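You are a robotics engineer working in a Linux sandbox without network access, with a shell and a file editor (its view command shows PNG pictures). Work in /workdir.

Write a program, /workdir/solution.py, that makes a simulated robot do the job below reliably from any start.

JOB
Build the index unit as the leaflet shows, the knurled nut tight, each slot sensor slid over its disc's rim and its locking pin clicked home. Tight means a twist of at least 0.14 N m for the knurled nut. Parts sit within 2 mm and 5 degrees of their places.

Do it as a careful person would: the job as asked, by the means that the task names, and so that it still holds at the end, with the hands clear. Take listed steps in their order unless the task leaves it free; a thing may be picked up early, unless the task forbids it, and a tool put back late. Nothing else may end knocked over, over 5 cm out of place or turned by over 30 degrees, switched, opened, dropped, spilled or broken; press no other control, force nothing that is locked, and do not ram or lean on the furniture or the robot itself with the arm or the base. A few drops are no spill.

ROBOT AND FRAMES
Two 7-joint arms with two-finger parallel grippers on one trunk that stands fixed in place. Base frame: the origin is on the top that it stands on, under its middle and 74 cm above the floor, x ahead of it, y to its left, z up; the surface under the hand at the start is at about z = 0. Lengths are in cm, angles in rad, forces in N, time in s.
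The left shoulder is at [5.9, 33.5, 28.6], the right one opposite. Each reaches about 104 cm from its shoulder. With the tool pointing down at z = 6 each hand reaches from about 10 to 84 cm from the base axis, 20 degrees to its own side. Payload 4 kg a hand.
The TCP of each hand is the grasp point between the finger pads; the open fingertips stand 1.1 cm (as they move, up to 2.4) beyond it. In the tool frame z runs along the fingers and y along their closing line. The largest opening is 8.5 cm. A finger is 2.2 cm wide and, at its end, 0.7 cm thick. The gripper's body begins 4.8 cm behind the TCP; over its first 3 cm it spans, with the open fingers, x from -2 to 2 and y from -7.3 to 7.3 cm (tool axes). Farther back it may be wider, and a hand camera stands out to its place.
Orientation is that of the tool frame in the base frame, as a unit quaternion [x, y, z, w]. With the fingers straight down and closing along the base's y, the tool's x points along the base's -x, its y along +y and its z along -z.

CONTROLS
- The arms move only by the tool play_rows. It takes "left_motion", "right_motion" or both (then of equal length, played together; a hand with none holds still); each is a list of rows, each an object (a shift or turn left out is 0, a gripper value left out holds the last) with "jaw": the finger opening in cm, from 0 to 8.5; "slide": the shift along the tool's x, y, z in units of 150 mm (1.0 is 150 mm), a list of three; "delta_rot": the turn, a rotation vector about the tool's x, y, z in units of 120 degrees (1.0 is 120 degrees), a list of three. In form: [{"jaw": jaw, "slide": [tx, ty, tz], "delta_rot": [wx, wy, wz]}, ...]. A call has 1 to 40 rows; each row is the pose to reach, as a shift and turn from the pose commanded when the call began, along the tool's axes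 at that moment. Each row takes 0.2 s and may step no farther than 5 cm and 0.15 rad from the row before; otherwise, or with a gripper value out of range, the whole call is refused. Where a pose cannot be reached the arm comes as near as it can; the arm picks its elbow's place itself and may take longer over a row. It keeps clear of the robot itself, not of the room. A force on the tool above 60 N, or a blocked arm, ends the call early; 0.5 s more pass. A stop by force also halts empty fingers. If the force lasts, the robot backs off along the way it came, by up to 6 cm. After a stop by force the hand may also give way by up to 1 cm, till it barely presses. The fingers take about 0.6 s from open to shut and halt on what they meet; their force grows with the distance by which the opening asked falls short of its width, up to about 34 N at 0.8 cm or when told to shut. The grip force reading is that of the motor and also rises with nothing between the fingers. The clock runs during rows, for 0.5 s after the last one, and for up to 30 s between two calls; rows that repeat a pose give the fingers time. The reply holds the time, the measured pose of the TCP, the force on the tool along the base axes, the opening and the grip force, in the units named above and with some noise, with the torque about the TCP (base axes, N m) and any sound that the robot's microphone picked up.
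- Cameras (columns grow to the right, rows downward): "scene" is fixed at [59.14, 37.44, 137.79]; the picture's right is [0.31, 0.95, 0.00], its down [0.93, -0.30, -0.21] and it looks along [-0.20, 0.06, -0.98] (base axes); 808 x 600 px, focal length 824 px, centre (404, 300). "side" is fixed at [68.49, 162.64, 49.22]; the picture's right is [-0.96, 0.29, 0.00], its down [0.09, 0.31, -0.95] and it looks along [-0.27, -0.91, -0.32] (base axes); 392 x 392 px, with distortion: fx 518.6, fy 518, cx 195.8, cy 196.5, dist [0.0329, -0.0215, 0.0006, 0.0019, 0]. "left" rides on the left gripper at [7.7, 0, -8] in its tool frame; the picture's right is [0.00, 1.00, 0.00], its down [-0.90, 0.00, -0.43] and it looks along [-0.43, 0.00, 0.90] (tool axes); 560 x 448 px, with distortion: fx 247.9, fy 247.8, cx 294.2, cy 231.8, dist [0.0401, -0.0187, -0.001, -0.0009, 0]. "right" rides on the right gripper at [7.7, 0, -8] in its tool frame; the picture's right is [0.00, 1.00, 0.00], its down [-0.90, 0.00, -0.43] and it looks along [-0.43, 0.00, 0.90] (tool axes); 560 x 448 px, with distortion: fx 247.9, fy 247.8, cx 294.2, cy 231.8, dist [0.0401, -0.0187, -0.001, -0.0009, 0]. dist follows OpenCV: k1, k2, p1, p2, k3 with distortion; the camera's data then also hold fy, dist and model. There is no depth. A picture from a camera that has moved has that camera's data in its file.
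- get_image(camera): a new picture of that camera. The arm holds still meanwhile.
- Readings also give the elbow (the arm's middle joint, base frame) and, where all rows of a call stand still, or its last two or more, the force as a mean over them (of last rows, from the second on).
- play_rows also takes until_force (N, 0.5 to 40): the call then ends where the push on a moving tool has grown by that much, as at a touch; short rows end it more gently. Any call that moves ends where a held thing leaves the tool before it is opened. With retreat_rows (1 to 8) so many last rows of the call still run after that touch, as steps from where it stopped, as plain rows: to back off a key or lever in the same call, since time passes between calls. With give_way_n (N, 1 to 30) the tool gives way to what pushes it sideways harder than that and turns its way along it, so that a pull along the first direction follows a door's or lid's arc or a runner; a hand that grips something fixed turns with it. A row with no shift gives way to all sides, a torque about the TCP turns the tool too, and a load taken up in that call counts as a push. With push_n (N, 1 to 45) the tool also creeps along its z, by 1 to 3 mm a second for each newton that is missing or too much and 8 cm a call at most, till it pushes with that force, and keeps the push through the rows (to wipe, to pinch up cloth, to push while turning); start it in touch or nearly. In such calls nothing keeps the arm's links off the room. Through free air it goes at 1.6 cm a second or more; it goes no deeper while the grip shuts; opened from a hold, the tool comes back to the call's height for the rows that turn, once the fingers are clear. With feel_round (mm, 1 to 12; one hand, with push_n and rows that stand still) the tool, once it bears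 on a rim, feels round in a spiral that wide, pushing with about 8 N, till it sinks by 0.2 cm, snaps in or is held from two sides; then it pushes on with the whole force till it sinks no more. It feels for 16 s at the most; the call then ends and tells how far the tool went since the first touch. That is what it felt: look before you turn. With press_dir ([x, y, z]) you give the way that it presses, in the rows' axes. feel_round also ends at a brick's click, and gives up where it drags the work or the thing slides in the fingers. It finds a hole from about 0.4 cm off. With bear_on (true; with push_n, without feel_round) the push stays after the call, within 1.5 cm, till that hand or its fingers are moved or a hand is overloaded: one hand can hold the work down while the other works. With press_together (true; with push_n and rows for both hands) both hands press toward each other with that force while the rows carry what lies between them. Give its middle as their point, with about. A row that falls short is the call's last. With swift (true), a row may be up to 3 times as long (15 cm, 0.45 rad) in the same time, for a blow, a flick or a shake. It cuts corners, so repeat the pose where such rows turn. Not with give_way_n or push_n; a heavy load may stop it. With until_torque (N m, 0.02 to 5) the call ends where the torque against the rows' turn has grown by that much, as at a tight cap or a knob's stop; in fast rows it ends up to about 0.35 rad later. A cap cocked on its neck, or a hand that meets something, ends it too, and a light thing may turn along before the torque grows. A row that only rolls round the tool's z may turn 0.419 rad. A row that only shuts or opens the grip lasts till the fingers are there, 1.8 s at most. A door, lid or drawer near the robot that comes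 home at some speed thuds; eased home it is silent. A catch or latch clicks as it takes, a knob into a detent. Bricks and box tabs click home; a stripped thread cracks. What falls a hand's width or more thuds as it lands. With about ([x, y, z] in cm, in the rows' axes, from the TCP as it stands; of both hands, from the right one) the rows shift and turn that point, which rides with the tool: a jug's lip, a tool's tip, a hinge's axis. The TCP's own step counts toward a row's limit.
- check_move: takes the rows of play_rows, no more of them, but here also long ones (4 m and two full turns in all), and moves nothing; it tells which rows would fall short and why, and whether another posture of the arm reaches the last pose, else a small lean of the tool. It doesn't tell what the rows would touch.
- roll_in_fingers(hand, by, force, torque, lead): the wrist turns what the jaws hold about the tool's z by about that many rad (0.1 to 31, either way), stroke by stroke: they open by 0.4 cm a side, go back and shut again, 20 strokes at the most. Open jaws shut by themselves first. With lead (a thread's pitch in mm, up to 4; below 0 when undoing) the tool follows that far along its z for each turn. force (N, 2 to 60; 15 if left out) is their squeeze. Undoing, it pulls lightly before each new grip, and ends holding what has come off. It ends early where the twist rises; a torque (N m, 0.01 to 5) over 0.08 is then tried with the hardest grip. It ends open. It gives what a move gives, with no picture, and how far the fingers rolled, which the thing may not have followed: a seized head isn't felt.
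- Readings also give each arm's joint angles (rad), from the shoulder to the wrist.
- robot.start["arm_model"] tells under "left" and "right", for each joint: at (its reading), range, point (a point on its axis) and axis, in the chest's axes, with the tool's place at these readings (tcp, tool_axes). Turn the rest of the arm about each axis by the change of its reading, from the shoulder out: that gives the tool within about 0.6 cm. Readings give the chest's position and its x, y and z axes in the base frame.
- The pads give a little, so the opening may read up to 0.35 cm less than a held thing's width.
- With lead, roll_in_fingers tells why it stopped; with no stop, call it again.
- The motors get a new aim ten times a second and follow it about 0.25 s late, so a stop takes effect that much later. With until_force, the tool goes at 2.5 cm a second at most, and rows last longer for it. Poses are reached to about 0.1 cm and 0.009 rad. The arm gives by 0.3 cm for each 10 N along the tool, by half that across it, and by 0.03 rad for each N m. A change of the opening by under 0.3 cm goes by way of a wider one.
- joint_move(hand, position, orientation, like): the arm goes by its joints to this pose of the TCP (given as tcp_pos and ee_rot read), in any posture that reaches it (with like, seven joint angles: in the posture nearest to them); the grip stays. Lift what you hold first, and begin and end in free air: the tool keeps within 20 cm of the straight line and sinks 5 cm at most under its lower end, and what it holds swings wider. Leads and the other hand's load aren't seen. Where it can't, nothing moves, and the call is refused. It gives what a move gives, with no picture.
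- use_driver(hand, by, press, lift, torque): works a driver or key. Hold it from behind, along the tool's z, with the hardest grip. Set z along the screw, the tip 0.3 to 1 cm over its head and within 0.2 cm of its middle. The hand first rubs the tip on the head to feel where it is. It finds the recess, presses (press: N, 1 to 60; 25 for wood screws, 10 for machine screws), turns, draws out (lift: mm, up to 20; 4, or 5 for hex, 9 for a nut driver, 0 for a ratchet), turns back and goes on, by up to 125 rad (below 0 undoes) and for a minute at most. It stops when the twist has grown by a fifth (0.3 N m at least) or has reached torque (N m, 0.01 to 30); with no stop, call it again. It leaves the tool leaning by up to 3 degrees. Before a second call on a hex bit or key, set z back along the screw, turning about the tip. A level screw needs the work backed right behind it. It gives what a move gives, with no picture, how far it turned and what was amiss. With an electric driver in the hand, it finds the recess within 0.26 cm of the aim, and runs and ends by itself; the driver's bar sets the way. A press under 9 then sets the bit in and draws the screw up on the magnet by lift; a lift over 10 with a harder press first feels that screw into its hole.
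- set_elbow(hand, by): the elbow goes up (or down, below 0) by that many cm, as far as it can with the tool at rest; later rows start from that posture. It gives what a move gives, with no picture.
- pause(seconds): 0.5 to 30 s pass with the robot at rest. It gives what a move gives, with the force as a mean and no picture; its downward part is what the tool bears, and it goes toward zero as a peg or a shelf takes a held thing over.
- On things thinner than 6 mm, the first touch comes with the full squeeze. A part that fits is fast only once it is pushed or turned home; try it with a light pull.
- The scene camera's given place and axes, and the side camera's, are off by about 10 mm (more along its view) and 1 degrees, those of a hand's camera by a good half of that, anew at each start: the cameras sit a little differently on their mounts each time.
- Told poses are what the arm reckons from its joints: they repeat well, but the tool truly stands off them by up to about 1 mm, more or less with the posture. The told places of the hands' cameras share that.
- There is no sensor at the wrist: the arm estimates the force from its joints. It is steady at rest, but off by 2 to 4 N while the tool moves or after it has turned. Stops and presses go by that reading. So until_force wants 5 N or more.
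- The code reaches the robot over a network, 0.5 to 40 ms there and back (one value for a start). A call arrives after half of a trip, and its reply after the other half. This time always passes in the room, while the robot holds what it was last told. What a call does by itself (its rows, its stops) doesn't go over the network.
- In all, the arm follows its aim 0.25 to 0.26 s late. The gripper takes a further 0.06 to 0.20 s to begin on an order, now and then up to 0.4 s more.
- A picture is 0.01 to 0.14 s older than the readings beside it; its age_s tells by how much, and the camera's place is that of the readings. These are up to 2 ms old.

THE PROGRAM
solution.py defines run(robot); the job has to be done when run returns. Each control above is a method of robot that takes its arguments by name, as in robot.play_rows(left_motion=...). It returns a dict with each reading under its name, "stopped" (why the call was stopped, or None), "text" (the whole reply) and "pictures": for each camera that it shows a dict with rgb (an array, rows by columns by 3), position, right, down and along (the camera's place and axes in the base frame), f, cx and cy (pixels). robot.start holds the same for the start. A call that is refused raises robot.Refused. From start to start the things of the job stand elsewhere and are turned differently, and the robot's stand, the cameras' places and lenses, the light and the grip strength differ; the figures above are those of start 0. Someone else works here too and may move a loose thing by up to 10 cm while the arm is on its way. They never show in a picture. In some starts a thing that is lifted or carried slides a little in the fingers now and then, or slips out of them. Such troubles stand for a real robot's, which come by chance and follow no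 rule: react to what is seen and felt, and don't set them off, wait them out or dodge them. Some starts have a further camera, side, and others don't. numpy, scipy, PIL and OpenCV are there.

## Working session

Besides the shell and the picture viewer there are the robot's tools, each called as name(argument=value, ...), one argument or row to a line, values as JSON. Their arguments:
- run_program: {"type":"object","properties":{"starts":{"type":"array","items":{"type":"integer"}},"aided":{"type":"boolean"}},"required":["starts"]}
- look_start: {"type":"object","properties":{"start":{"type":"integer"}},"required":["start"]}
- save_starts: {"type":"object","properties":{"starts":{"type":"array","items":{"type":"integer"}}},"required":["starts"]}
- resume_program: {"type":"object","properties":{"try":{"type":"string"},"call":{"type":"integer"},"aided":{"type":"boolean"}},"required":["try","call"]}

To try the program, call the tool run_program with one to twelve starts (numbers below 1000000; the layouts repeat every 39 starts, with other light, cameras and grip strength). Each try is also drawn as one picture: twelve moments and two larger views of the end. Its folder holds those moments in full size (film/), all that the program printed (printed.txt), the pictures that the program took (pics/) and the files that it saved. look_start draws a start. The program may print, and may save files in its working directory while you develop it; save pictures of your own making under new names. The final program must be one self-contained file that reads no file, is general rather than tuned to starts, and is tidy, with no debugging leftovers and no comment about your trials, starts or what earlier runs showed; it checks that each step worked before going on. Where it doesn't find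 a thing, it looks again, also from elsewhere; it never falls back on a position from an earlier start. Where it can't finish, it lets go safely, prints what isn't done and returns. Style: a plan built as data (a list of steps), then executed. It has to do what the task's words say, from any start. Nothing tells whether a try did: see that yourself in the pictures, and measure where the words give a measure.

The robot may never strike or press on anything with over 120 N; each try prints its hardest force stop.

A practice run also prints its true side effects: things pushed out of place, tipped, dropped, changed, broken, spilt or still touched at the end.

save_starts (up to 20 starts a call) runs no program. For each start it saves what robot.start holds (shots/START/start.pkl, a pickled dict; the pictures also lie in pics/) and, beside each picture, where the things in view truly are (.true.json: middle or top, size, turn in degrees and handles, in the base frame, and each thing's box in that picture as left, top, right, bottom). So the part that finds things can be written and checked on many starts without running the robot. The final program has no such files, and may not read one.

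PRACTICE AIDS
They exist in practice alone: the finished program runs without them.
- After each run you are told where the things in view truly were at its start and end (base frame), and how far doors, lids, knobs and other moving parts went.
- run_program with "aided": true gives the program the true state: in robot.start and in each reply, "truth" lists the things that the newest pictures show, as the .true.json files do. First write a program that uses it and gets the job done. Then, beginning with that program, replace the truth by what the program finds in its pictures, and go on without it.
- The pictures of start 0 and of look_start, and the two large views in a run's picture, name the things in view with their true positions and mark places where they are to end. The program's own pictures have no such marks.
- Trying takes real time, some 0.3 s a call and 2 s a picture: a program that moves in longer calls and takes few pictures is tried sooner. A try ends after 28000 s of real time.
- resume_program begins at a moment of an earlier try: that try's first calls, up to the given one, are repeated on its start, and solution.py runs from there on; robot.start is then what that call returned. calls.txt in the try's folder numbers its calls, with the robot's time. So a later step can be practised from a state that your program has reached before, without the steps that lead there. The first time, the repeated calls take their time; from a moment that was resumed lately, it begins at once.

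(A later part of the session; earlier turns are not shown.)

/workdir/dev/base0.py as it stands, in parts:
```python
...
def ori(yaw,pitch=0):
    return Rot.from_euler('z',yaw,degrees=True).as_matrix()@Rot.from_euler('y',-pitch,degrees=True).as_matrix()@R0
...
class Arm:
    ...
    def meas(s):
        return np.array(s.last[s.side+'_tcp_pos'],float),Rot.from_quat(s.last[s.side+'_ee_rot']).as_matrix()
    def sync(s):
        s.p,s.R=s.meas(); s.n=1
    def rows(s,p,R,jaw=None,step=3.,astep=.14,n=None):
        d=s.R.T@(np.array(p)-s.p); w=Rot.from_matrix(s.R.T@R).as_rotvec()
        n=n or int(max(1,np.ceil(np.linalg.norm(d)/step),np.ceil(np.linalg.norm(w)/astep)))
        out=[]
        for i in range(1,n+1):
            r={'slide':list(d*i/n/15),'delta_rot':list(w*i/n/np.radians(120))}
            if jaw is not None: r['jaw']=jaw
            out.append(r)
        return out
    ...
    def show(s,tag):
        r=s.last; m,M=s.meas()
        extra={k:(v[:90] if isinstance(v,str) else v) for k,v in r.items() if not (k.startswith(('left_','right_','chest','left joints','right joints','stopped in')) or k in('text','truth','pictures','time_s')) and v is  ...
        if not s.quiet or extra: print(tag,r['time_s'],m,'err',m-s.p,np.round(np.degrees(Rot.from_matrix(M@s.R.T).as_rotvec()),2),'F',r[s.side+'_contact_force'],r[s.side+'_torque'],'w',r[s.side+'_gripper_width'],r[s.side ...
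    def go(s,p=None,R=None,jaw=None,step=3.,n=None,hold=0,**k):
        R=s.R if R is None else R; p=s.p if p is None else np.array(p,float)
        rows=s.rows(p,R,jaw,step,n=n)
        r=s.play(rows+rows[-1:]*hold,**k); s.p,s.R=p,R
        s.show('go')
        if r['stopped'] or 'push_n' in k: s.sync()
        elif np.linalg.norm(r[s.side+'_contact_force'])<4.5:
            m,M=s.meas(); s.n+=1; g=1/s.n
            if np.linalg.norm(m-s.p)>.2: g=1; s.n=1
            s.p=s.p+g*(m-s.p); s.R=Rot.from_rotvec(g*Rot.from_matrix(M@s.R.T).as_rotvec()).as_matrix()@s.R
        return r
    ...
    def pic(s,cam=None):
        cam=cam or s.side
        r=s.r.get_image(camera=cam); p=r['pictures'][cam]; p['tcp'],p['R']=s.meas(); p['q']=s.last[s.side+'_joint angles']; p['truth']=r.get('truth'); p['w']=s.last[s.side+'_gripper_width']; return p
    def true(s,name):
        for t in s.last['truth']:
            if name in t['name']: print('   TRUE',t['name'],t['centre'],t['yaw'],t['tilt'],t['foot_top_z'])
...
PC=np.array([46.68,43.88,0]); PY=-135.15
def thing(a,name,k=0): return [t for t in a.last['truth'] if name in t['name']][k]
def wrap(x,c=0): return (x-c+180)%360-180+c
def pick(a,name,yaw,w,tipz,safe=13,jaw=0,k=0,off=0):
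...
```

```bash
cd /workdir; grep -v '^\.\.\.' $(ls -d runs/* | tail -1)/printed.txt
```

```text
go 6.6 [58.87 52.66  3.22] err [-0.028  0.046  0.015] [-0.11 -0.03  0.08] F [-2.2, -0.8, 1.3] [0.27, -0.23, -0.12] w 3.2 33.3 
go 9.8 [46.67 43.82  6.43] err [-0.01  -0.06   0.007] [ 0.    0.   -0.03] F [-1.0, -0.1, -0.7] [0.07, 0.09, 0.0] w 3.2 34.0 
   TRUE ball bearing [46.8, 43.8, 4.0] 120.0 0 [3.2, 4.8]
go 12.2 [46.6  43.87  5.65] err [-0.08  -0.01   0.927] [-0.11  0.04 -0.02] F [0.6, -0.2, -2.3] [0.07, -0.14, -0.21] w 3.2 34.0 {'stopped': 'stopped in row 9 (left hand): the force on the tool changed by as much as was asked; the c'}
   TRUE ball bearing [46.7, 43.8, 3.2] 120.0 0 [2.4, 4.0]
go 14.7 [46.59 43.88  4.93] err [-0.01  0.01 -0.72] [0.19 0.17 0.11] F [-6.1, 0.1, 8.9] [-0.11, -0.3, 0.1] w 3.2 33.9 
   TRUE ball bearing [46.7, 43.8, 2.5] 120.0 0 [1.7, 3.3]
go 31.4 [46.54 43.88  4.93] err [-0.05  0.    0.  ] [-0.43 -0.44  0.26] F [1.4, 2.4, 5.6] [0.25, -0.35, 0.01] w 3.2 34.6 {'the left tool went since the first touch': [-0.05, 0.0, 0.0]}
   TRUE ball bearing [46.7, 43.8, 2.5] 120.0 0 [1.7, 3.3]
go 32.8 [46.56 43.88  4.93] err [0.02 0.   0.  ] [ 0.   -0.   -0.11] F [-0.4, -0.1, -1.3] [0.09, -0.53, 0.15] w 4.49 0.0 
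go 33.7 [46.31 43.65  9.52] err [-0.24 -0.23 -0.41] [-0.26 -0.02 -0.05] F [0.3, -1.1, -0.2] [0.0, -0.3, -0.15] w 4.49 0.0 
   TRUE ball bearing [46.7, 43.8, 2.5] 120.0 0 [1.7, 3.3]
go 39.4 [37.59 58.49  7.44] err [-0.01  -0.008  0.02 ] [0.   0.11 0.18] F [-0.9, -1.0, -1.2] [0.22, -0.37, -0.04] w 1.04 33.4 
go 43.1 [46.65 43.85 11.55] err [-0.03 -0.03 -0.07] [ 0.17  0.19 -0.29] F [-1.4, -1.0, -0.5] [-0.02, -0.33, 0.01] w 1.04 34.5 
   TRUE index shaft [46.6, 43.9, 8.2] -136.0 0 [4.1, 12.3]
go 47.6 [46.67 43.82  9.24] err [-0.01 -0.06  0.32] [ 0.08  0.02 -0.04] F [0.6, 0.1, -2.1] [0.13, 0.08, 0.06] w 1.04 33.7 {'stopped': 'stopped in row 18 (left hand): the force on the tool changed by as much as was asked; the '}
   TRUE index shaft [46.7, 43.9, 5.9] -135.0 0 [1.8, 10.0]
go 50.1 [46.69 43.82  9.23] err [ 0.02  0.   -0.01] [0. 0. 0.] F [-1.0, -1.4, 8.2] [0.15, 0.09, 0.07] w 1.04 33.5 
   TRUE index shaft [46.7, 43.9, 5.9] -135.0 0 [1.8, 10.0]
go 66.9 [46.73 43.68  9.21] err [ 0.04 -0.14 -0.02] [ 0.49 -0.29 -0.83] F [0.6, 1.7, 4.2] [0.4, -0.05, 0.05] w 1.04 33.4 {'the left tool went since the first touch': [0.01, -0.15, -0.02]}
   TRUE index shaft [46.7, 43.8, 5.9] -135.0 0 [1.8, 10.0]
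go 68.0 [46.71 43.72  9.21] err [-0.02  0.04  0.  ] [0.25 0.03 0.75] F [0.3, 4.7, 4.5] [0.12, 0.03, -0.11] w 1.04 33.3 
   TRUE index shaft [46.7, 43.8, 5.9] -114.0 0 [1.8, 10.0]
   TRUE ball bearing [46.7, 43.8, 2.5] 125.0 0 [1.7, 3.3]
go 69.1 [46.69 43.69  9.21] err [-0.04  0.01  0.  ] [ 0.13 -0.32  1.2 ] F [1.9, 3.4, 5.2] [0.16, 0.0, -0.12] w 1.04 33.4 
   TRUE index shaft [46.7, 43.8, 5.9] -133.0 0 [1.8, 10.0]
go 70.7 [46.68 43.69  9.2 ] err [-0.05  0.01 -0.01] [ 0.09 -0.21  1.2 ] F [0.5, -0.1, -0.1] [0.0, -0.08, -0.19] w 3.04 0.0 
go 71.6 [46.63 43.49 14.  ] err [-0.075 -0.195 -0.205] [-0.64  0.35  0.19] F [0.1, 0.4, 0.5] [0.03, -0.02, -0.1] w 3.04 0.1 
   TRUE index shaft [46.7, 43.8, 5.9] -133.0 0 [1.8, 10.0]
```

```bash
cd /workdir; cat >> dev/base0.py <<'E'
import builtins
def print(*a): builtins.print(*a,file=open('log.txt','a'))
E
cat > dev/log.sh <<'E'
#!/bin/bash
cat $(ls -d /workdir/runs/* | tail -1)/log.txt
E
chmod +x dev/log.sh
cat dev/base0.py > solution.py; cat >> solution.py <<'E'
def run(robot):
    a=Arm(robot); out=[]
    h=pick(a,'bearing',-45,3.2,.9)
    a.go(PC+Z*(h+3.2),ori(-45))
    a.go(PC+Z*(h+1.5),step=.15,until_force=6); a.true('bearing')
    r=a.go(n=15,push_n=45); a.true('bearing')
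    r=a.go(a.p+.05*Z); a.true('bearing')
    r=a.go(a.p+.4*Z,step=.1,until_force=10); a.true('bearing')
    a.go(PC+Z*(h+1.5),step=.15,until_force=6); a.true('bearing')
    a.go(jaw=4.5); a.go(a.p+5*Z); a.true('bearing')
    t=thing(a,'index shaft'); yaw=t['yaw']-0; h=pick(a,'index shaft',yaw,1.2,2.4)
    a.go(PC+Z*(h+4.2),ori(PY)); out.append(a.pic()); a.true('index shaft')
    a.go(PC+Z*(h+1.5),step=.15,until_force=6); a.true('index shaft')
    r=a.go(n=15,push_n=45); a.true('index shaft')
    a.go(R=ori(PY+30),push_n=40,n=10); a.true('index shaft'); a.true('bearing')
    a.go(R=ori(PY),push_n=40,n=10); a.true('index shaft'); a.true('bearing')
    r=a.go(a.p+.05*Z); a.true('index shaft')
    r=a.go(a.p+.4*Z,step=.1,until_force=10); a.true('index shaft')
    a.go(jaw=3); a.go(a.p+8*Z); a.true('index shaft'); out.append(a.pic())
    for name,w,tz,seat in [('pulley',4,.4,4.0),('slotted',2.2,.35,5.8),('spacer',2,.25,6.9),('home',2.2,.35,7.9)]:
        t=thing(a,name); sy=thing(a,'index shaft')['yaw']; d=wrap(t['yaw']-sy)
        h=pick(a,name,-110+d/2,w,tz,safe=15)
        a.go(PC+Z*(h+12),ori(-110-d/2)); a.go(PC+Z*(h+10.5),ori(-110-d/2)); out.append(a.pic()); a.true(name)
        a.go(PC+Z*(h+seat-.3),step=.2,until_force=6); a.true(name); a.true('index shaft')
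        a.go(n=10,push_n=10); a.true(name); a.true('index shaft')
        a.go(jaw=w+1.2); out.append(a.pic()); a.go([*a.p[:2],15]); a.true(name)
    pickle.dump(out,open('views.pkl','wb'))
E
```

```text
(no output)
```

run_program(
  starts=[0],
  aided=true,
)

```text
start 0: the program ran to its end; ended at 142 s after 87 calls; force stops 0; side effects: none; picture: runs/009_start0/film.png
truly, at the start (base frame, cm): ball bearing middle [58.9, 52.6, 0.8], turned 120.0 degrees; index shaft middle [37.6, 58.5, 4.1], turned -75.0 degrees; timing pulley middle [40.8, 66.9, 0.9], turned 108.0 degrees; slotted disc middle [56.8, 64.7, 0.6], turned 15.0 degrees; spacer ring middle [47.1, 57.2, 0.5], turned 105.0 degrees; home disc middle [47.2, 73.6, 0.6], turned -168.0 degrees; short slot sensor middle [26.8, 16.8, 2.8], turned 19.0 degrees; tall slot sensor middle [32.1, 49.2, 3.9], turned 43.0 degrees; knurled nut middle [59.7, 45.7, 0.7], turned 0.0 degrees; locking pin middle [29.3, 35.4, 1.8], turned -120.0 degrees; locking pin middle [21.0, 35.8, 1.8], turned -61.0 degrees; index unit leaflet middle [57.9, 22.0, 13.3], turned -136.0 degrees; shaft board middle [35.7, 25.8, 1.1], turned -135.0 degrees
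truly, at the end (base frame, cm): ball bearing middle [46.7, 43.9, 2.5], turned 121.0 degrees; index shaft middle [46.7, 43.9, 5.9], turned -134.0 degrees; timing pulley middle [46.8, 43.9, 5.0], turned -135.0 degrees; slotted disc middle [46.8, 43.9, 6.5], turned -134.0 degrees; spacer ring middle [46.8, 43.9, 7.5], turned -135.0 degrees; home disc middle [46.7, 43.9, 8.6], turned -133.0 degrees; short slot sensor middle [26.8, 16.8, 2.8], turned 19.0 degrees; tall slot sensor middle [32.1, 49.2, 3.9], turned 43.0 degrees; knurled nut middle [59.7, 45.7, 0.7], turned 0.0 degrees; locking pin middle [29.3, 35.4, 1.8], turned -120.0 degrees; locking pin middle [21.0, 35.8, 1.8], turned -61.0 degrees; index unit leaflet middle [57.9, 22.0, 13.3], turned -136.0 degrees; shaft board middle [35.7, 25.8, 1.1], turned -135.0 degrees
```

```bash
cd /workdir; dev/log.sh
```

```text
go 6.6 [58.87 52.66  3.22] err [-0.028  0.046  0.015] [-0.11 -0.03  0.08] F [-2.2, -0.8, 1.3] [0.27, -0.23, -0.12] w 3.2 33.3 
go 9.8 [46.67 43.81  6.43] err [-0.01  -0.07   0.007] [ 0.11 -0.04  0.08] F [-1.1, -0.2, -0.6] [0.09, 0.1, -0.03] w 3.2 33.6 
go 12.1 [46.6  43.88  5.6 ] err [-0.08   0.     0.877] [0.03 0.11 0.07] F [0.3, -0.1, -2.1] [0.0, -0.12, -0.13] w 3.2 34.0 {'stopped': 'stopped in row 9 (left hand): the force on the tool changed by as much as was asked; the c'}
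   TRUE ball bearing [46.7, 43.8, 3.2] 120.0 0 [2.4, 4.0]
go 15.7 [46.59 43.89  4.93] err [-0.01  0.01 -0.67] [-0.04 -0.11 -0.  ] F [-15.9, -3.1, 45.8] [0.06, -0.05, 0.14] w 3.2 33.5 
   TRUE ball bearing [46.7, 43.8, 2.5] 120.0 0 [1.7, 3.3]
go 16.4 [46.59 43.89  4.93] err [ 0.    0.   -0.05] [0. 0. 0.] F [-15.3, -3.0, 43.8] [0.06, -0.09, 0.11] w 3.2 33.5 
   TRUE ball bearing [46.7, 43.8, 2.5] 120.0 0 [1.7, 3.3]
go 17.9 [46.59 43.89  4.93] err [ 0.    0.   -0.45] [0. 0. 0.] F [-11.9, -1.6, 35.4] [-0.06, 0.28, -0.04] w 3.2 33.8 
   TRUE ball bearing [46.7, 43.8, 2.5] 120.0 0 [1.7, 3.3]
go 19.1 [46.55 43.88  4.94] err [-0.13   0.     0.217] [ 0.11 -0.04 -0.11] F [1.0, 1.3, 4.2] [-0.24, 0.19, -0.03] w 3.2 33.8 {'stopped': 'stopped in row 4 (left hand): the force on the tool changed by as much as was asked; the c'}
   TRUE ball bearing [46.7, 43.8, 2.5] 120.0 0 [1.7, 3.3]
go 20.1 [46.31 43.83  4.82] err [-0.24 -0.05 -0.12] [-0.11  0.04 -0.  ] F [1.1, 0.4, 1.0] [-0.06, 0.19, -0.1] w 4.49 0.1 
go 21.0 [46.34 43.86  9.83] err [0.03 0.03 0.01] [ 0.17 -0.19  0.  ] F [1.1, 0.8, 0.3] [-0.02, 0.23, -0.45] w 4.49 0.1 
   TRUE ball bearing [46.7, 43.8, 2.5] 120.0 0 [1.7, 3.3]
go 26.8 [37.55 58.46  4.8 ] err [-0.038 -0.03  -0.015] [ 0.05  0.35 -0.04] F [1.2, 0.0, 0.9] [-0.02, 0.07, 0.1] w 1.04 33.7 
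go 30.7 [46.68 43.87  8.93] err [ 0.   -0.01 -0.09] [ 0.04 -0.11  0.07] F [-0.4, -1.0, -1.5] [0.27, -0.11, -0.09] w 1.04 33.5 
   TRUE index shaft [46.7, 43.9, 8.2] -135.0 0 [4.1, 12.3]
go 35.0 [46.7  43.83  6.59] err [ 0.02 -0.05  0.27] [ 0.04 -0.09  0.17] F [-1.0, -0.9, 0.6] [-0.11, -0.14, 0.15] w 1.04 33.8 {'stopped': 'stopped in row 18 (left hand): the force on the tool changed by as much as was asked; the '}
   TRUE index shaft [46.7, 43.9, 5.9] -135.0 0 [1.8, 10.0]
go 38.6 [46.74 43.83  6.48] err [ 0.04  0.   -0.11] [ 0.09 -0.21 -0.11] F [-11.6, -4.0, 44.0] [-0.1, 0.27, 0.15] w 1.04 34.0 
   TRUE index shaft [46.7, 43.9, 5.9] -135.0 0 [1.8, 9.9]
go 41.1 [46.81 43.81  6.48] err [ 0.07 -0.02  0.  ] [ 0.09  0.07 -0.45] F [-9.8, -3.1, 37.5] [-0.09, 0.33, -0.22] w 1.04 33.9 
   TRUE index shaft [46.8, 43.8, 5.9] -106.0 0 [1.8, 9.9]
   TRUE ball bearing [46.7, 43.8, 2.5] 122.0 0 [1.7, 3.3]
go 43.6 [46.78 43.83  6.48] err [-0.03  0.02  0.  ] [-0.11 -0.04  0.8 ] F [-9.1, -3.1, 38.3] [-0.11, 0.37, 0.26] w 1.04 34.2 
   TRUE index shaft [46.7, 43.9, 5.9] -134.0 0 [1.8, 9.9]
   TRUE ball bearing [46.7, 43.9, 2.5] 121.0 0 [1.7, 3.3]
go 44.3 [46.78 43.83  6.48] err [ 0.    0.   -0.05] [-0.   -0.   -0.11] F [-8.8, -3.1, 38.6] [-0.14, 0.39, 0.21] w 1.04 33.7 
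   TRUE index shaft [46.7, 43.9, 5.9] -134.0 0 [1.8, 9.9]
go 45.9 [46.78 43.83  6.48] err [ 0.    0.   -0.45] [ 0.   -0.   -0.26] F [-7.2, -2.9, 29.4] [0.03, 0.15, 0.02] w 1.04 33.4 
   TRUE index shaft [46.7, 43.9, 5.9] -135.0 0 [1.8, 9.9]
go 47.7 [46.76 43.84  6.48] err [-0.02  0.01 -0.45] [-0.04  0.11 -0.26] F [0.2, 0.6, -1.2] [-0.09, 0.09, -0.07] w 3.04 0.1 
go 48.8 [46.69 43.88 13.11] err [-0.07  0.04 -1.37] [ 0.04 -0.11  0.  ] F [-1.2, -0.8, 0.0] [-0.01, -0.18, -0.25] w 3.04 0.1 
   TRUE index shaft [46.7, 43.9, 5.9] -135.0 0 [1.8, 10.0]
go 55.9 [40.8  66.93  2.66] err [-0.002  0.038  0.035] [ 0.06  0.28 -0.11] F [0.2, -0.7, 0.0] [0.12, -0.14, -0.19] w 3.96 34.1 
go 61.0 [46.69 43.88 14.63] err [ 0.01   0.    -0.004] [ 0.1  -0.05  0.06] F [0.5, 1.0, -0.2] [-0.28, 0.11, -0.27] w 3.96 33.6 
go 61.7 [46.74 43.91 13.18] err [0.06  0.03  0.046] [-0.05 -0.1   0.06] F [1.0, -0.5, 0.6] [-0.11, 0.24, -0.08] w 3.96 33.4 
   TRUE timing pulley [46.8, 43.9, 11.4] -135.0 0 [10.5, 12.3]
go 69.5 [46.73 43.85  6.75] err [ 0.05  -0.03   0.416] [-0.04 -0.09 -0.1 ] F [0.1, 0.6, -0.8] [-0.12, -0.03, 0.05] w 3.96 33.2 {'stopped': 'stopped in row 35 (left hand): the force on the tool changed by as much as was asked; the '}
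   TRUE timing pulley [46.7, 43.9, 5.0] -135.0 0 [4.1, 5.9]
   TRUE index shaft [46.7, 43.9, 5.9] -134.0 0 [1.8, 10.0]
go 72.0 [46.75 43.85  6.75] err [0.02 0.   0.  ] [-0.    0.    0.15] F [-2.8, -0.1, 9.9] [-0.19, 0.03, 0.03] w 3.96 33.9 
   TRUE timing pulley [46.8, 43.9, 5.0] -135.0 0 [4.1, 5.9]
   TRUE index shaft [46.7, 43.9, 5.9] -134.0 0 [1.8, 10.0]
go 73.5 [46.74 43.85  6.75] err [-0.01  0.    0.  ] [ 0.05  0.1  -0.15] F [0.8, 0.9, -0.7] [-0.14, -0.05, 0.0] w 5.29 0.0 
go 74.8 [46.7  43.81 14.6 ] err [-0.045 -0.04  -0.4  ] [-0.02 -0.05  0.08] F [0.1, 1.6, -1.2] [-0.09, 0.03, -0.25] w 5.29 0.0 
   TRUE timing pulley [46.8, 43.9, 5.0] -135.0 0 [4.1, 5.9]
go 81.2 [56.79 64.65  2.7 ] err [-0.012 -0.054 -0.045] [ 0.06 -0.12 -0.11] F [-0.2, 0.8, 0.3] [-0.07, -0.16, 0.03] w 2.4 34.0 
go 87.1 [46.77 43.86 14.77] err [ 0.09  -0.02   0.026] [ 0.22 -0.12  0.26] F [-1.1, 0.3, -2.8] [0.09, -0.18, -0.02] w 2.4 34.0 
go 87.8 [46.78 43.81 13.22] err [ 0.1   -0.07  -0.024] [ 0.11 -0.12  0.26] F [-1.7, 0.3, -2.1] [0.32, -0.43, 0.22] w 2.4 34.3 
   TRUE slotted disc [46.8, 43.8, 11.0] -134.0 0 [10.5, 11.6]
go 93.4 [46.71 43.81  8.64] err [ 0.03  -0.07   0.396] [0.1  0.01 0.23] F [0.7, -0.2, 0.8] [-0.06, 0.28, -0.21] w 2.4 33.5 {'stopped': 'stopped in row 25 (left hand): the force on the tool changed by as much as was asked; the '}
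   TRUE slotted disc [46.8, 43.9, 6.5] -134.0 0 [5.9, 7.0]
   TRUE index shaft [46.7, 43.9, 5.9] -134.0 0 [1.8, 10.0]
go 95.9 [46.72 43.81  8.63] err [ 0.01  0.   -0.01] [0. 0. 0.] F [-1.3, -0.8, 9.4] [-0.06, 0.36, -0.22] w 2.4 33.6 
   TRUE slotted disc [46.8, 43.9, 6.5] -134.0 0 [5.9, 7.0]
   TRUE index shaft [46.7, 43.9, 5.9] -134.0 0 [1.8, 10.0]
go 97.2 [46.72 43.81  8.63] err [0. 0. 0.] [-0.   -0.11 -0.  ] F [0.6, -0.1, 0.1] [-0.03, 0.15, -0.22] w 3.4 0.0 
go 98.4 [46.74 43.86 14.56] err [ 0.02  0.05 -0.44] [ 0.11 -0.18  0.11] F [-0.3, -0.2, 0.0] [-0.14, 0.09, -0.35] w 3.4 0.0 
   TRUE slotted disc [46.8, 43.9, 6.5] -134.0 0 [5.9, 7.0]
go 105.7 [47.03 57.22  2.58] err [-0.056  0.016 -0.054] [-0.1   0.15 -0.08] F [0.5, -0.9, 1.3] [-0.21, 0.09, -0.23] w 2.01 33.5 
go 111.0 [46.66 43.87 14.59] err [-0.02  -0.01  -0.062] [ 0.15  0.06 -0.19] F [2.2, 2.0, 1.2] [-0.59, 0.44, -0.14] w 2.01 33.2 
go 111.7 [46.71 43.96 13.13] err [ 0.03   0.08  -0.022] [ 0.21 -0.1  -0.3 ] F [0.9, 1.3, -0.1] [-0.44, 0.17, -0.07] w 2.01 33.6 
   TRUE spacer ring [46.7, 44.0, 11.1] -134.0 0 [10.5, 11.6]
go 116.4 [46.74 43.87  9.59] err [ 0.06  -0.01   0.338] [ 0.08 -0.04 -0.27] F [1.1, -0.4, 1.3] [-0.02, 0.05, 0.02] w 2.01 33.7 {'stopped': 'stopped in row 20 (left hand): the force on the tool changed by as much as was asked; the '}
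   TRUE spacer ring [46.7, 43.9, 7.5] -134.0 0 [7.0, 8.0]
   TRUE index shaft [46.7, 43.9, 5.9] -134.0 0 [1.8, 10.0]
go 118.9 [46.75 43.87  9.58] err [ 0.01  0.   -0.01] [0. 0. 0.] F [-1.8, -0.2, 9.2] [-0.16, 0.08, -0.11] w 2.01 33.8 
   TRUE spacer ring [46.8, 43.9, 7.5] -134.0 0 [7.0, 8.0]
   TRUE index shaft [46.7, 43.9, 5.9] -134.0 0 [1.8, 10.0]
go 120.3 [46.74 43.87  9.58] err [-0.01  0.    0.  ] [ 0.1  -0.05  0.  ] F [0.8, -0.2, 1.1] [-0.07, 0.0, -0.1] w 3.2 0.0 
go 121.2 [46.61 43.95 14.57] err [-0.135  0.08  -0.43 ] [ 0.16 -0.07 -0.  ] F [-0.2, -1.1, -0.3] [0.23, 0.06, -0.13] w 3.2 0.1 
   TRUE spacer ring [46.7, 43.9, 7.5] -134.0 0 [7.0, 8.0]
go 127.9 [47.16 73.57  2.67] err [-0.042 -0.034 -0.065] [0.14 0.02 0.  ] F [-0.4, -1.4, 0.4] [0.41, -0.2, -0.27] w 2.4 34.4 
go 131.9 [46.57 43.86 14.76] err [-0.11  -0.02   0.016] [-0.25 -0.07 -0.24] F [-0.4, -1.0, 0.8] [0.11, 0.09, -0.25] w 2.4 33.9 
go 132.7 [46.7  43.9  13.24] err [ 0.02   0.02  -0.004] [-0.08 -0.08  0.16] F [0.1, -1.6, 0.4] [0.23, 0.01, -0.34] w 2.4 34.3 
   TRUE home disc [46.7, 44.0, 11.1] -133.0 0 [10.5, 11.7]
go 136.6 [46.68 43.83 10.68] err [ 0.    -0.05   0.336] [-0.07 -0.07  0.07] F [-1.0, 0.3, 0.7] [-0.15, -0.08, 0.26] w 2.4 34.3 {'stopped': 'stopped in row 15 (left hand): the force on the tool changed by as much as was asked; the '}
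   TRUE home disc [46.7, 43.9, 8.6] -133.0 0 [8.0, 9.1]
   TRUE index shaft [46.7, 43.9, 5.9] -134.0 0 [1.8, 10.0]
go 139.1 [46.73 43.84 10.67] err [ 0.05  0.01 -0.01] [0. 0. 0.] F [-2.8, 0.2, 10.3] [-0.31, 0.14, 0.23] w 2.4 33.9 
   TRUE home disc [46.8, 43.9, 8.5] -133.0 0 [8.0, 9.1]
   TRUE index shaft [46.7, 43.9, 5.9] -134.0 0 [1.8, 10.0]
go 140.6 [46.71 43.84 10.67] err [-0.02  0.    0.  ] [0. 0. 0.] F [-0.8, 1.4, -0.3] [-0.24, -0.04, 0.21] w 3.4 0.0 
go 141.6 [46.7  43.85 14.57] err [-0.02  0.01 -0.43] [ 0.08 -0.08  0.16] F [-0.2, 0.5, 0.0] [0.16, -0.16, -0.02] w 3.4 0.1 
   TRUE home disc [46.7, 43.9, 8.6] -133.0 0 [8.0, 9.1]
```

```bash
cd /workdir
python - <<'E'
s=open('dev/base0.py').read()
s=s.replace("""        if r['stopped'] or 'push_n' in k: s.sync()
""","""        if r['stopped'] or 'push_n' in k: s.fsync()
""").replace("    def rows(s","""    def fsync(s):
        s.sync(); F=np.array(s.last[s.side+'_contact_force'])
        if np.linalg.norm(F)>4: s.p=s.p-F*[.015,.015,.032]
    def rows(s""")
open('dev/base0.py','w').write(s)
E
cat dev/base0.py > solution.py; cat >> solution.py <<'E'
def st(a):
    n=thing(a,'nut'); s=thing(a,'index shaft'); print('    nut',n['centre'],n['tilt'],n['yaw'],'shaft',s['yaw'],'rel',wrap(n['yaw']-s['yaw']),[thing(a,k)['yaw']-s['yaw'] for k in ('pulley','slotted','home')], {k:v for k,v in n.items() if k not in ('name','centre','size','yaw','tilt','box')})
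def run(robot):
    a=Arm(robot); out=[]
    h=pick(a,'nut',10,2.6,.35,safe=15)
    a.go(PC+Z*(h+12),ori(10)); a.go(PC+Z*(h+10.5),ori(10)); out.append(a.pic()); st(a)
    a.go(PC+Z*(h+9.3),step=.1,until_force=6); st(a)
    a.go(n=5,push_n=6); st(a)
    for i in range(7):
        a.go(R=ori(10-40*(i+1)),n=5,push_n=6); st(a)
    a.go(jaw=3.6); a.go(R=ori(-45)); st(a)
    for i in range(2):
        a.last=robot.roll_in_fingers(hand='left',by=12,force=20,lead=1.25,torque=.2); a.show('roll'); a.sync(); st(a)
    pickle.dump(out,open('views.pkl','wb'))
E
```

```text
(no output)
```

resume_program(
  try="009_start0",
  call=87,
  aided=true,
)

```text
start 0: the program ran to its end; ended at 289 s after 22 calls; force stops 0; side effects: none; picture: runs/010_start0/film.png
truly, at the start (base frame, cm): ball bearing middle [58.9, 52.6, 0.8], turned 120.0 degrees; index shaft middle [37.6, 58.5, 4.1], turned -75.0 degrees; timing pulley middle [40.8, 66.9, 0.9], turned 108.0 degrees; slotted disc middle [56.8, 64.7, 0.6], turned 15.0 degrees; spacer ring middle [47.1, 57.2, 0.5], turned 105.0 degrees; home disc middle [47.2, 73.6, 0.6], turned -168.0 degrees; short slot sensor middle [26.8, 16.8, 2.8], turned 19.0 degrees; tall slot sensor middle [32.1, 49.2, 3.9], turned 43.0 degrees; knurled nut middle [59.7, 45.7, 0.7], turned 0.0 degrees; locking pin middle [29.3, 35.4, 1.8], turned -120.0 degrees; locking pin middle [21.0, 35.8, 1.8], turned -61.0 degrees; index unit leaflet middle [57.9, 22.0, 13.3], turned -136.0 degrees; shaft board middle [35.7, 25.8, 1.1], turned -135.0 degrees
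truly, at the end (base frame, cm): ball bearing middle [46.7, 43.9, 2.5], turned 108.0 degrees; index shaft middle [46.6, 43.9, 5.9], turned -31.0 degrees; timing pulley middle [46.7, 43.9, 5.0], turned -32.0 degrees; slotted disc middle [46.7, 43.8, 6.5], turned -31.0 degrees; spacer ring middle [46.6, 43.9, 7.5], turned -32.0 degrees; home disc middle [46.6, 43.8, 8.6], turned -30.0 degrees; short slot sensor middle [26.8, 16.8, 2.8], turned 19.0 degrees; tall slot sensor middle [32.1, 49.2, 3.9], turned 43.0 degrees; knurled nut middle [46.6, 43.9, 10.5], turned 145.0 degrees; locking pin middle [29.3, 35.4, 1.8], turned -120.0 degrees; locking pin middle [21.0, 35.8, 1.8], turned -61.0 degrees; shaft board middle [35.7, 25.8, 1.1], turned -135.0 degrees; index unit leaflet middle [57.9, 22.0, 13.3], turned -136.0 degrees
```

```bash
cd /workdir; dev/log.sh
```

```text
go 148.8 [59.65 45.66  2.67] err [-0.044 -0.038 -0.043] [-0.18  0.01 -0.2 ] F [2.2, 2.0, 0.3] [-0.27, 0.38, 0.21] w 2.57 34.1 
go 151.8 [46.75 43.81 14.75] err [ 0.07  -0.07   0.029] [ 0.01 -0.11  0.21] F [2.2, 1.6, 1.2] [-0.41, 0.37, 0.02] w 2.57 33.5 
go 152.6 [46.63 43.83 13.18] err [-0.05  -0.05  -0.041] [-0.01  0.11  0.33] F [1.6, 1.9, 0.2] [-0.33, 0.32, 0.13] w 2.57 33.9 
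    nut [46.7, 43.9, 11.2] 1 1.0 shaft -134.0 rel 135.0 [-1.0, 0.0, 1.0] {'foot_top_z': [10.5, 12.0]}
go 155.3 [46.68 43.86 12.59] err [ 0.    -0.02   0.569] [-0.01  0.1   0.29] F [-0.4, 1.4, 0.2] [-0.13, -0.01, 0.06] w 2.57 33.7 {'stopped': 'stopped in row 11 (left hand): the force on the tool changed by as much as was asked; the '}
    nut [46.7, 43.9, 10.6] 1 1.0 shaft -134.0 rel 135.0 [-1.0, 0.0, 1.0] {'foot_top_z': [9.9, 11.3]}
go 156.9 [46.7  43.86 12.59] err [0.02 0.   0.  ] [ 0.11  0.01 -0.  ] F [-1.7, 1.3, 4.6] [-0.2, -0.03, 0.09] w 2.57 33.4 
    nut [46.7, 43.9, 10.6] 1 1.0 shaft -134.0 rel 135.0 [-1.0, 0.0, 1.0] {'foot_top_z': [9.9, 11.3]}
go 158.4 [46.73 43.88 12.57] err [0.004 0.04  0.127] [-0.17 -0.19 -0.38] F [-1.3, -1.4, 5.4] [-0.05, -0.16, 0.14] w 2.57 33.8 
    nut [46.8, 43.9, 10.6] 1 -40.0 shaft -136.0 rel 96.0 [0.0, 1.0, 1.0] {'foot_top_z': [9.9, 11.3]}
go 160.0 [46.74 43.88 12.54] err [-0.009 -0.021  0.143] [-0.23 -0.12  0.2 ] F [-1.7, -2.4, 4.3] [0.09, -0.31, -0.14] w 2.57 33.3 
    nut [46.8, 43.9, 10.6] 1 -79.0 shaft -138.0 rel 59.0 [-1.0, 1.0, 1.0] {'foot_top_z': [9.9, 11.3]}
go 161.6 [46.75 43.88 12.52] err [-0.016 -0.036  0.118] [ 0.25  0.04 -0.11] F [-2.9, -2.2, 5.0] [0.19, -0.36, 0.09] w 2.57 33.9 
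    nut [46.8, 43.9, 10.6] 0 -120.0 shaft -138.0 rel 18.0 [-1.0, 0.0, 1.0] {'foot_top_z': [9.8, 11.3]}
go 163.3 [46.78 43.87 12.51] err [-0.014 -0.043  0.15 ] [ 0.    0.   -0.09] F [-4.0, -3.1, 7.4] [0.42, -0.65, -0.14] w 2.57 34.1 
    nut [46.8, 43.9, 10.6] 1 -160.0 shaft -138.0 rel -22.0 [-1.0, 0.0, 1.0] {'foot_top_z': [9.8, 11.3]}
go 164.8 [46.75 43.85 12.49] err [-0.09  -0.066  0.217] [-0.22  0.13  0.13] F [-2.5, -3.2, 5.0] [0.48, -0.51, -0.07] w 2.57 34.2 
    nut [46.8, 43.9, 10.5] 1 161.0 shaft -139.0 rel -60.0 [0.0, 1.0, 1.0] {'foot_top_z': [9.8, 11.3]}
go 166.4 [46.74 43.86 12.47] err [-0.047 -0.038  0.14 ] [ 0.    0.   -0.05] F [-5.1, -3.3, 6.5] [0.08, -0.3, 0.06] w 2.57 33.9 
    nut [46.7, 43.9, 10.5] 0 120.0 shaft -139.0 rel -101.0 [-1.0, 0.0, 1.0] {'foot_top_z': [9.8, 11.2]}
go 168.0 [46.72 43.85 12.45] err [-0.097 -0.059  0.188] [0.   0.   0.32] F [-4.1, -1.6, 5.7] [0.34, -0.48, 0.02] w 2.57 34.1 
    nut [46.7, 43.9, 10.5] 0 81.0 shaft -139.0 rel -140.0 [-1.0, 0.0, 1.0] {'foot_top_z': [9.8, 11.2]}
go 169.8 [46.71 43.85 12.45] err [-0.072 -0.024  0.182] [ 0.    0.   -0.24] F [-2.2, -1.3, -0.4] [0.36, -0.41, 0.02] w 3.64 0.0 
go 173.9 [46.71 43.91 12.15] err [-0.036  0.048 -0.209] [ 0.12 -0.3  -0.18] F [0.8, 1.2, -0.4] [-0.23, 0.09, -0.03] w 3.64 0.0 
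    nut [46.7, 43.9, 10.5] 0 81.0 shaft -139.0 rel -140.0 [-1.0, 0.0, 1.0] {'foot_top_z': [9.8, 11.2]}
roll 231.4 [46.66 43.78 12.12] err [-0.05 -0.13 -0.03] [-0.51  0.13 32.32] F [-0.2, 1.0, -0.2] [-0.26, -0.11, 0.12] w 3.84 0.0 {'fingers rolled': 12.008, 'strokes': 5}
    nut [46.6, 43.9, 10.5] 0 114.0 shaft -93.0 rel -153.0 [-1.0, 0.0, 1.0] {'foot_top_z': [9.8, 11.2]}
roll 288.7 [46.61 43.95 12.29] err [-0.05  0.17  0.17] [ 0.33  0.49 32.08] F [-0.5, 0.1, -0.2] [0.1, -0.21, -0.18] w 3.84 0.1 {'fingers rolled': 12.008, 'strokes': 5}
    nut [46.6, 43.9, 10.5] 0 145.0 shaft -31.0 rel 176.0 [-1.0, 0.0, 1.0] {'foot_top_z': [9.8, 11.2]}
```

```bash
cd /workdir; cat dev/base0.py > solution.py; cat >> solution.py <<'E'
def st(a):
    n=thing(a,'nut'); s=thing(a,'index shaft'); r=a.last; print('  z',r['left_tcp_pos'],'F',r['left_contact_force'],'Tz',r['left_torque'][2],'nut',n['foot_top_z'],n['tilt'],n['yaw'],'shaft',s['yaw'],'rel',wrap(n['yaw']-s['yaw']),[thing(a,k)['yaw']-s['yaw'] for k in ('pulley','slotted','home')])
def run(robot):
    a=Arm(robot); out=[]
    h=pick(a,'nut',10,2.6,.35,safe=15); a.quiet=True
    a.go(PC+Z*(h+12),ori(10)); a.go(PC+Z*(h+10.5),ori(10)); out.append(a.pic())
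    a.go(PC+Z*(h+9.3),step=.1,until_force=6); st(a)
    for k in range(6):
        a.go(n=5,push_n=10)
        for i in range(2):
            a.go(R=ori(10-140*(i+1)),n=10,push_n=10); st(a)
        z=a.meas()[0][2]
        a.go(PC+z*Z,ori(-270),n=2,hold=1)
        a.go(jaw=3.6); a.go(R=ori(-130),n=7); a.go(PC+z*Z,R=ori(10),n=7); a.go(jaw=0); st(a)
E
```

```text
(no output)
```

resume_program(
  try="009_start0",
  call=87,
  aided=true,
)

```text
start 0: the program ran to its end; ended at 268 s after 58 calls; force stops 0; side effects: ix nut is still touched; picture: runs/011_start0/film.png
truly, at the start (base frame, cm): ball bearing middle [58.9, 52.6, 0.8], turned 120.0 degrees; index shaft middle [37.6, 58.5, 4.1], turned -75.0 degrees; timing pulley middle [40.8, 66.9, 0.9], turned 108.0 degrees; slotted disc middle [56.8, 64.7, 0.6], turned 15.0 degrees; spacer ring middle [47.1, 57.2, 0.5], turned 105.0 degrees; home disc middle [47.2, 73.6, 0.6], turned -168.0 degrees; short slot sensor middle [26.8, 16.8, 2.8], turned 19.0 degrees; tall slot sensor middle [32.1, 49.2, 3.9], turned 43.0 degrees; knurled nut middle [59.7, 45.7, 0.7], turned 0.0 degrees; locking pin middle [29.3, 35.4, 1.8], turned -120.0 degrees; locking pin middle [21.0, 35.8, 1.8], turned -61.0 degrees; index unit leaflet middle [57.9, 22.0, 13.3], turned -136.0 degrees; shaft board middle [35.7, 25.8, 1.1], turned -135.0 degrees
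truly, at the end (base frame, cm): ball bearing middle [46.7, 43.9, 2.5], turned 118.0 degrees; index shaft middle [46.6, 43.9, 5.9], turned -142.0 degrees; timing pulley middle [46.7, 43.9, 5.0], turned -143.0 degrees; slotted disc middle [46.7, 43.9, 6.5], turned -143.0 degrees; home disc middle [46.6, 43.9, 8.6], turned -142.0 degrees; short slot sensor middle [26.8, 16.8, 2.8], turned 19.0 degrees; tall slot sensor middle [32.1, 49.2, 3.9], turned 43.0 degrees; knurled nut middle [46.6, 43.9, 10.0], turned 123.0 degrees; locking pin middle [29.3, 35.4, 1.8], turned -120.0 degrees; locking pin middle [21.0, 35.8, 1.8], turned -61.0 degrees; shaft board middle [35.7, 25.8, 1.1], turned -135.0 degrees; index unit leaflet middle [57.9, 22.0, 13.3], turned -136.0 degrees
```

```bash
cd /workdir; dev/log.sh
```

```text
go 149.0 [59.69 45.64  2.68] err [-0.002 -0.058 -0.033] [ 0.16 -0.01 -0.26] F [1.8, 2.0, 0.2] [-0.35, 0.11, 0.25] w 2.57 34.1 
go 155.3 [46.65 43.85 12.58] err [-0.03  -0.03   0.559] [ 0.09  0.12 -0.22] F [-1.1, 0.7, -0.2] [-0.2, -0.16, -0.04] w 2.57 34.6 {'stopped': 'stopped in row 10 (left hand): the force on the tool changed by as much as was asked; the '}
  z [46.65, 43.85, 12.58] F [-1.1, 0.7, -0.2] Tz -0.04 nut [9.9, 11.3] 0 0.0 shaft -134.0 rel 134.0 [-1.0, 0.0, 1.0]
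  z [46.8, 43.94, 12.52] F [-5.3, -3.1, 9.2] Tz -0.29 nut [9.8, 11.3] 1 -139.0 shaft -135.0 rel -4.0 [-1.0, 0.0, 1.0]
  z [46.78, 43.83, 12.46] F [-2.9, -3.2, 7.6] Tz -0.19 nut [9.8, 11.2] 1 80.0 shaft -136.0 rel -144.0 [-1.0, 0.0, 1.0]
  z [46.6, 43.86, 12.44] F [0.0, 1.1, -1.3] Tz -0.07 nut [9.8, 11.2] 0 81.0 shaft -136.0 rel -143.0 [-1.0, 0.0, 1.0]
  z [46.74, 43.9, 12.38] F [-4.2, -0.4, 10.7] Tz -0.29 nut [9.8, 11.2] 0 -58.0 shaft -136.0 rel 78.0 [-1.0, 0.0, 1.0]
  z [46.69, 43.77, 12.32] F [-4.5, -1.4, 10.4] Tz -0.18 nut [9.7, 11.1] 0 161.0 shaft -137.0 rel -62.0 [-1.0, 0.0, 1.0]
  z [46.67, 43.9, 12.32] F [0.3, 0.4, 0.9] Tz -0.27 nut [9.7, 11.1] 0 161.0 shaft -137.0 rel -62.0 [-1.0, 0.0, 1.0]
  z [46.7, 43.92, 12.23] F [-4.1, -2.7, 8.6] Tz -0.22 nut [9.6, 11.1] 1 21.0 shaft -138.0 rel 159.0 [-1.0, 0.0, 1.0]
  z [46.73, 43.92, 12.18] F [-3.8, -1.3, 9.8] Tz -0.27 nut [9.6, 11.0] 0 -120.0 shaft -138.0 rel 18.0 [-1.0, 0.0, 1.0]
  z [46.69, 43.89, 12.2] F [0.2, 1.1, -0.8] Tz -0.3 nut [9.6, 11.0] 0 -120.0 shaft -138.0 rel 18.0 [-1.0, 0.0, 1.0]
  z [46.73, 43.89, 12.13] F [-4.7, -1.5, 10.6] Tz -0.07 nut [9.6, 11.0] 0 101.0 shaft -139.0 rel -120.0 [-1.0, 0.0, 1.0]
  z [46.74, 43.9, 12.07] F [-4.8, -1.5, 9.2] Tz -0.23 nut [9.5, 10.9] 0 -39.0 shaft -140.0 rel 101.0 [0.0, 1.0, 1.0]
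  z [46.69, 43.89, 12.05] F [-0.7, 0.4, -0.3] Tz -0.23 nut [9.5, 10.9] 0 -39.0 shaft -140.0 rel 101.0 [0.0, 0.0, 1.0]
  z [46.7, 43.87, 11.99] F [-4.2, -2.5, 9.8] Tz -0.22 nut [9.5, 10.9] 0 -179.0 shaft -140.0 rel -39.0 [-1.0, 0.0, 0.0]
  z [46.72, 43.89, 11.91] F [-3.4, -0.4, 9.2] Tz -0.19 nut [9.4, 10.8] 0 41.0 shaft -141.0 rel -178.0 [-1.0, 0.0, 0.0]
  z [46.73, 43.91, 11.92] F [-0.8, 0.4, 0.0] Tz -0.2 nut [9.4, 10.8] 0 41.0 shaft -141.0 rel -178.0 [-1.0, 0.0, 0.0]
  z [46.73, 43.9, 11.86] F [-5.0, -1.8, 9.1] Tz -0.13 nut [9.3, 10.8] 1 -98.0 shaft -142.0 rel 44.0 [-1.0, 0.0, 1.0]
  z [46.79, 43.95, 11.77] F [-4.5, -1.9, 10.8] Tz -0.1 nut [9.3, 10.7] 1 123.0 shaft -142.0 rel -95.0 [-1.0, -1.0, 0.0]
  z [46.62, 43.89, 11.8] F [0.2, 0.9, -0.6] Tz -0.34 nut [9.3, 10.7] 1 123.0 shaft -142.0 rel -95.0 [-1.0, -1.0, 0.0]
```

```bash
cd /workdir; tail -2 runs/011_start0/calls.txt; cat dev/base0.py > solution.py; cat >> solution.py <<'E'
def st(a):
    n=thing(a,'nut'); s=thing(a,'index shaft'); r=a.last; print('  z',r['left_tcp_pos'],'F',r['left_contact_force'],'Tz',r['left_torque'][2],'nut',n['foot_top_z'],n['tilt'],n['yaw'],'shaft',s['yaw'],'rel',wrap(n['yaw']-s['yaw']))
def run(robot):
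    a=Arm(robot); out=[]; a.quiet=True
    for k,(f,n) in enumerate([(10,2),(10,7),(42,14)]):
        a.go(n=8,push_n=f); st(a)
        for i in range(n):
            a.go(R=ori(10-280/n*(i+1)),n=max(3,20//n),push_n=f); st(a)
        z=a.meas()[0][2]
        a.go(PC+(z+.03)*Z,ori(-270),n=3,hold=1); st(a)
        a.go(jaw=3.6); a.go(R=ori(-130),n=7); a.go(PC+(z+.03)*Z,R=ori(10),n=7); st(a)
        if k<2: a.go(jaw=0); st(a)
    a.go(a.p+5*Z)
E
```

```text
144 267.4 s play_rows
145 268.3 s play_rows
```

resume_program(
  try="011_start0",
  call=145,
  aided=true,
)

```text
start 0: the program ran to its end; ended at 338 s after 41 calls; force stops 0; side effects: none; picture: runs/012_start0/film.png
truly, at the start (base frame, cm): ball bearing middle [58.9, 52.6, 0.8], turned 120.0 degrees; index shaft middle [37.6, 58.5, 4.1], turned -75.0 degrees; timing pulley middle [40.8, 66.9, 0.9], turned 108.0 degrees; slotted disc middle [56.8, 64.7, 0.6], turned 15.0 degrees; spacer ring middle [47.1, 57.2, 0.5], turned 105.0 degrees; home disc middle [47.2, 73.6, 0.6], turned -168.0 degrees; short slot sensor middle [26.8, 16.8, 2.8], turned 19.0 degrees; tall slot sensor middle [32.1, 49.2, 3.9], turned 43.0 degrees; knurled nut middle [59.7, 45.7, 0.7], turned 0.0 degrees; locking pin middle [29.3, 35.4, 1.8], turned -120.0 degrees; locking pin middle [21.0, 35.8, 1.8], turned -61.0 degrees; index unit leaflet middle [57.9, 22.0, 13.3], turned -136.0 degrees; shaft board middle [35.7, 25.8, 1.1], turned -135.0 degrees
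truly, at the end (base frame, cm): ball bearing middle [46.7, 43.9, 2.5], turned 117.0 degrees; index shaft middle [46.7, 43.9, 5.9], turned 107.0 degrees; timing pulley middle [46.7, 43.9, 5.0], turned 105.0 degrees; slotted disc middle [46.7, 43.9, 6.5], turned 105.0 degrees; home disc middle [46.7, 43.9, 8.6], turned 122.0 degrees; short slot sensor middle [26.8, 16.8, 2.8], turned 19.0 degrees; tall slot sensor middle [32.1, 49.2, 3.9], turned 43.0 degrees; knurled nut middle [46.7, 43.9, 9.9], turned -108.0 degrees; locking pin middle [29.3, 35.4, 1.8], turned -120.0 degrees; locking pin middle [21.0, 35.8, 1.8], turned -61.0 degrees; index unit leaflet middle [57.9, 22.0, 13.3], turned -136.0 degrees; shaft board middle [35.7, 25.8, 1.1], turned -135.0 degrees
```

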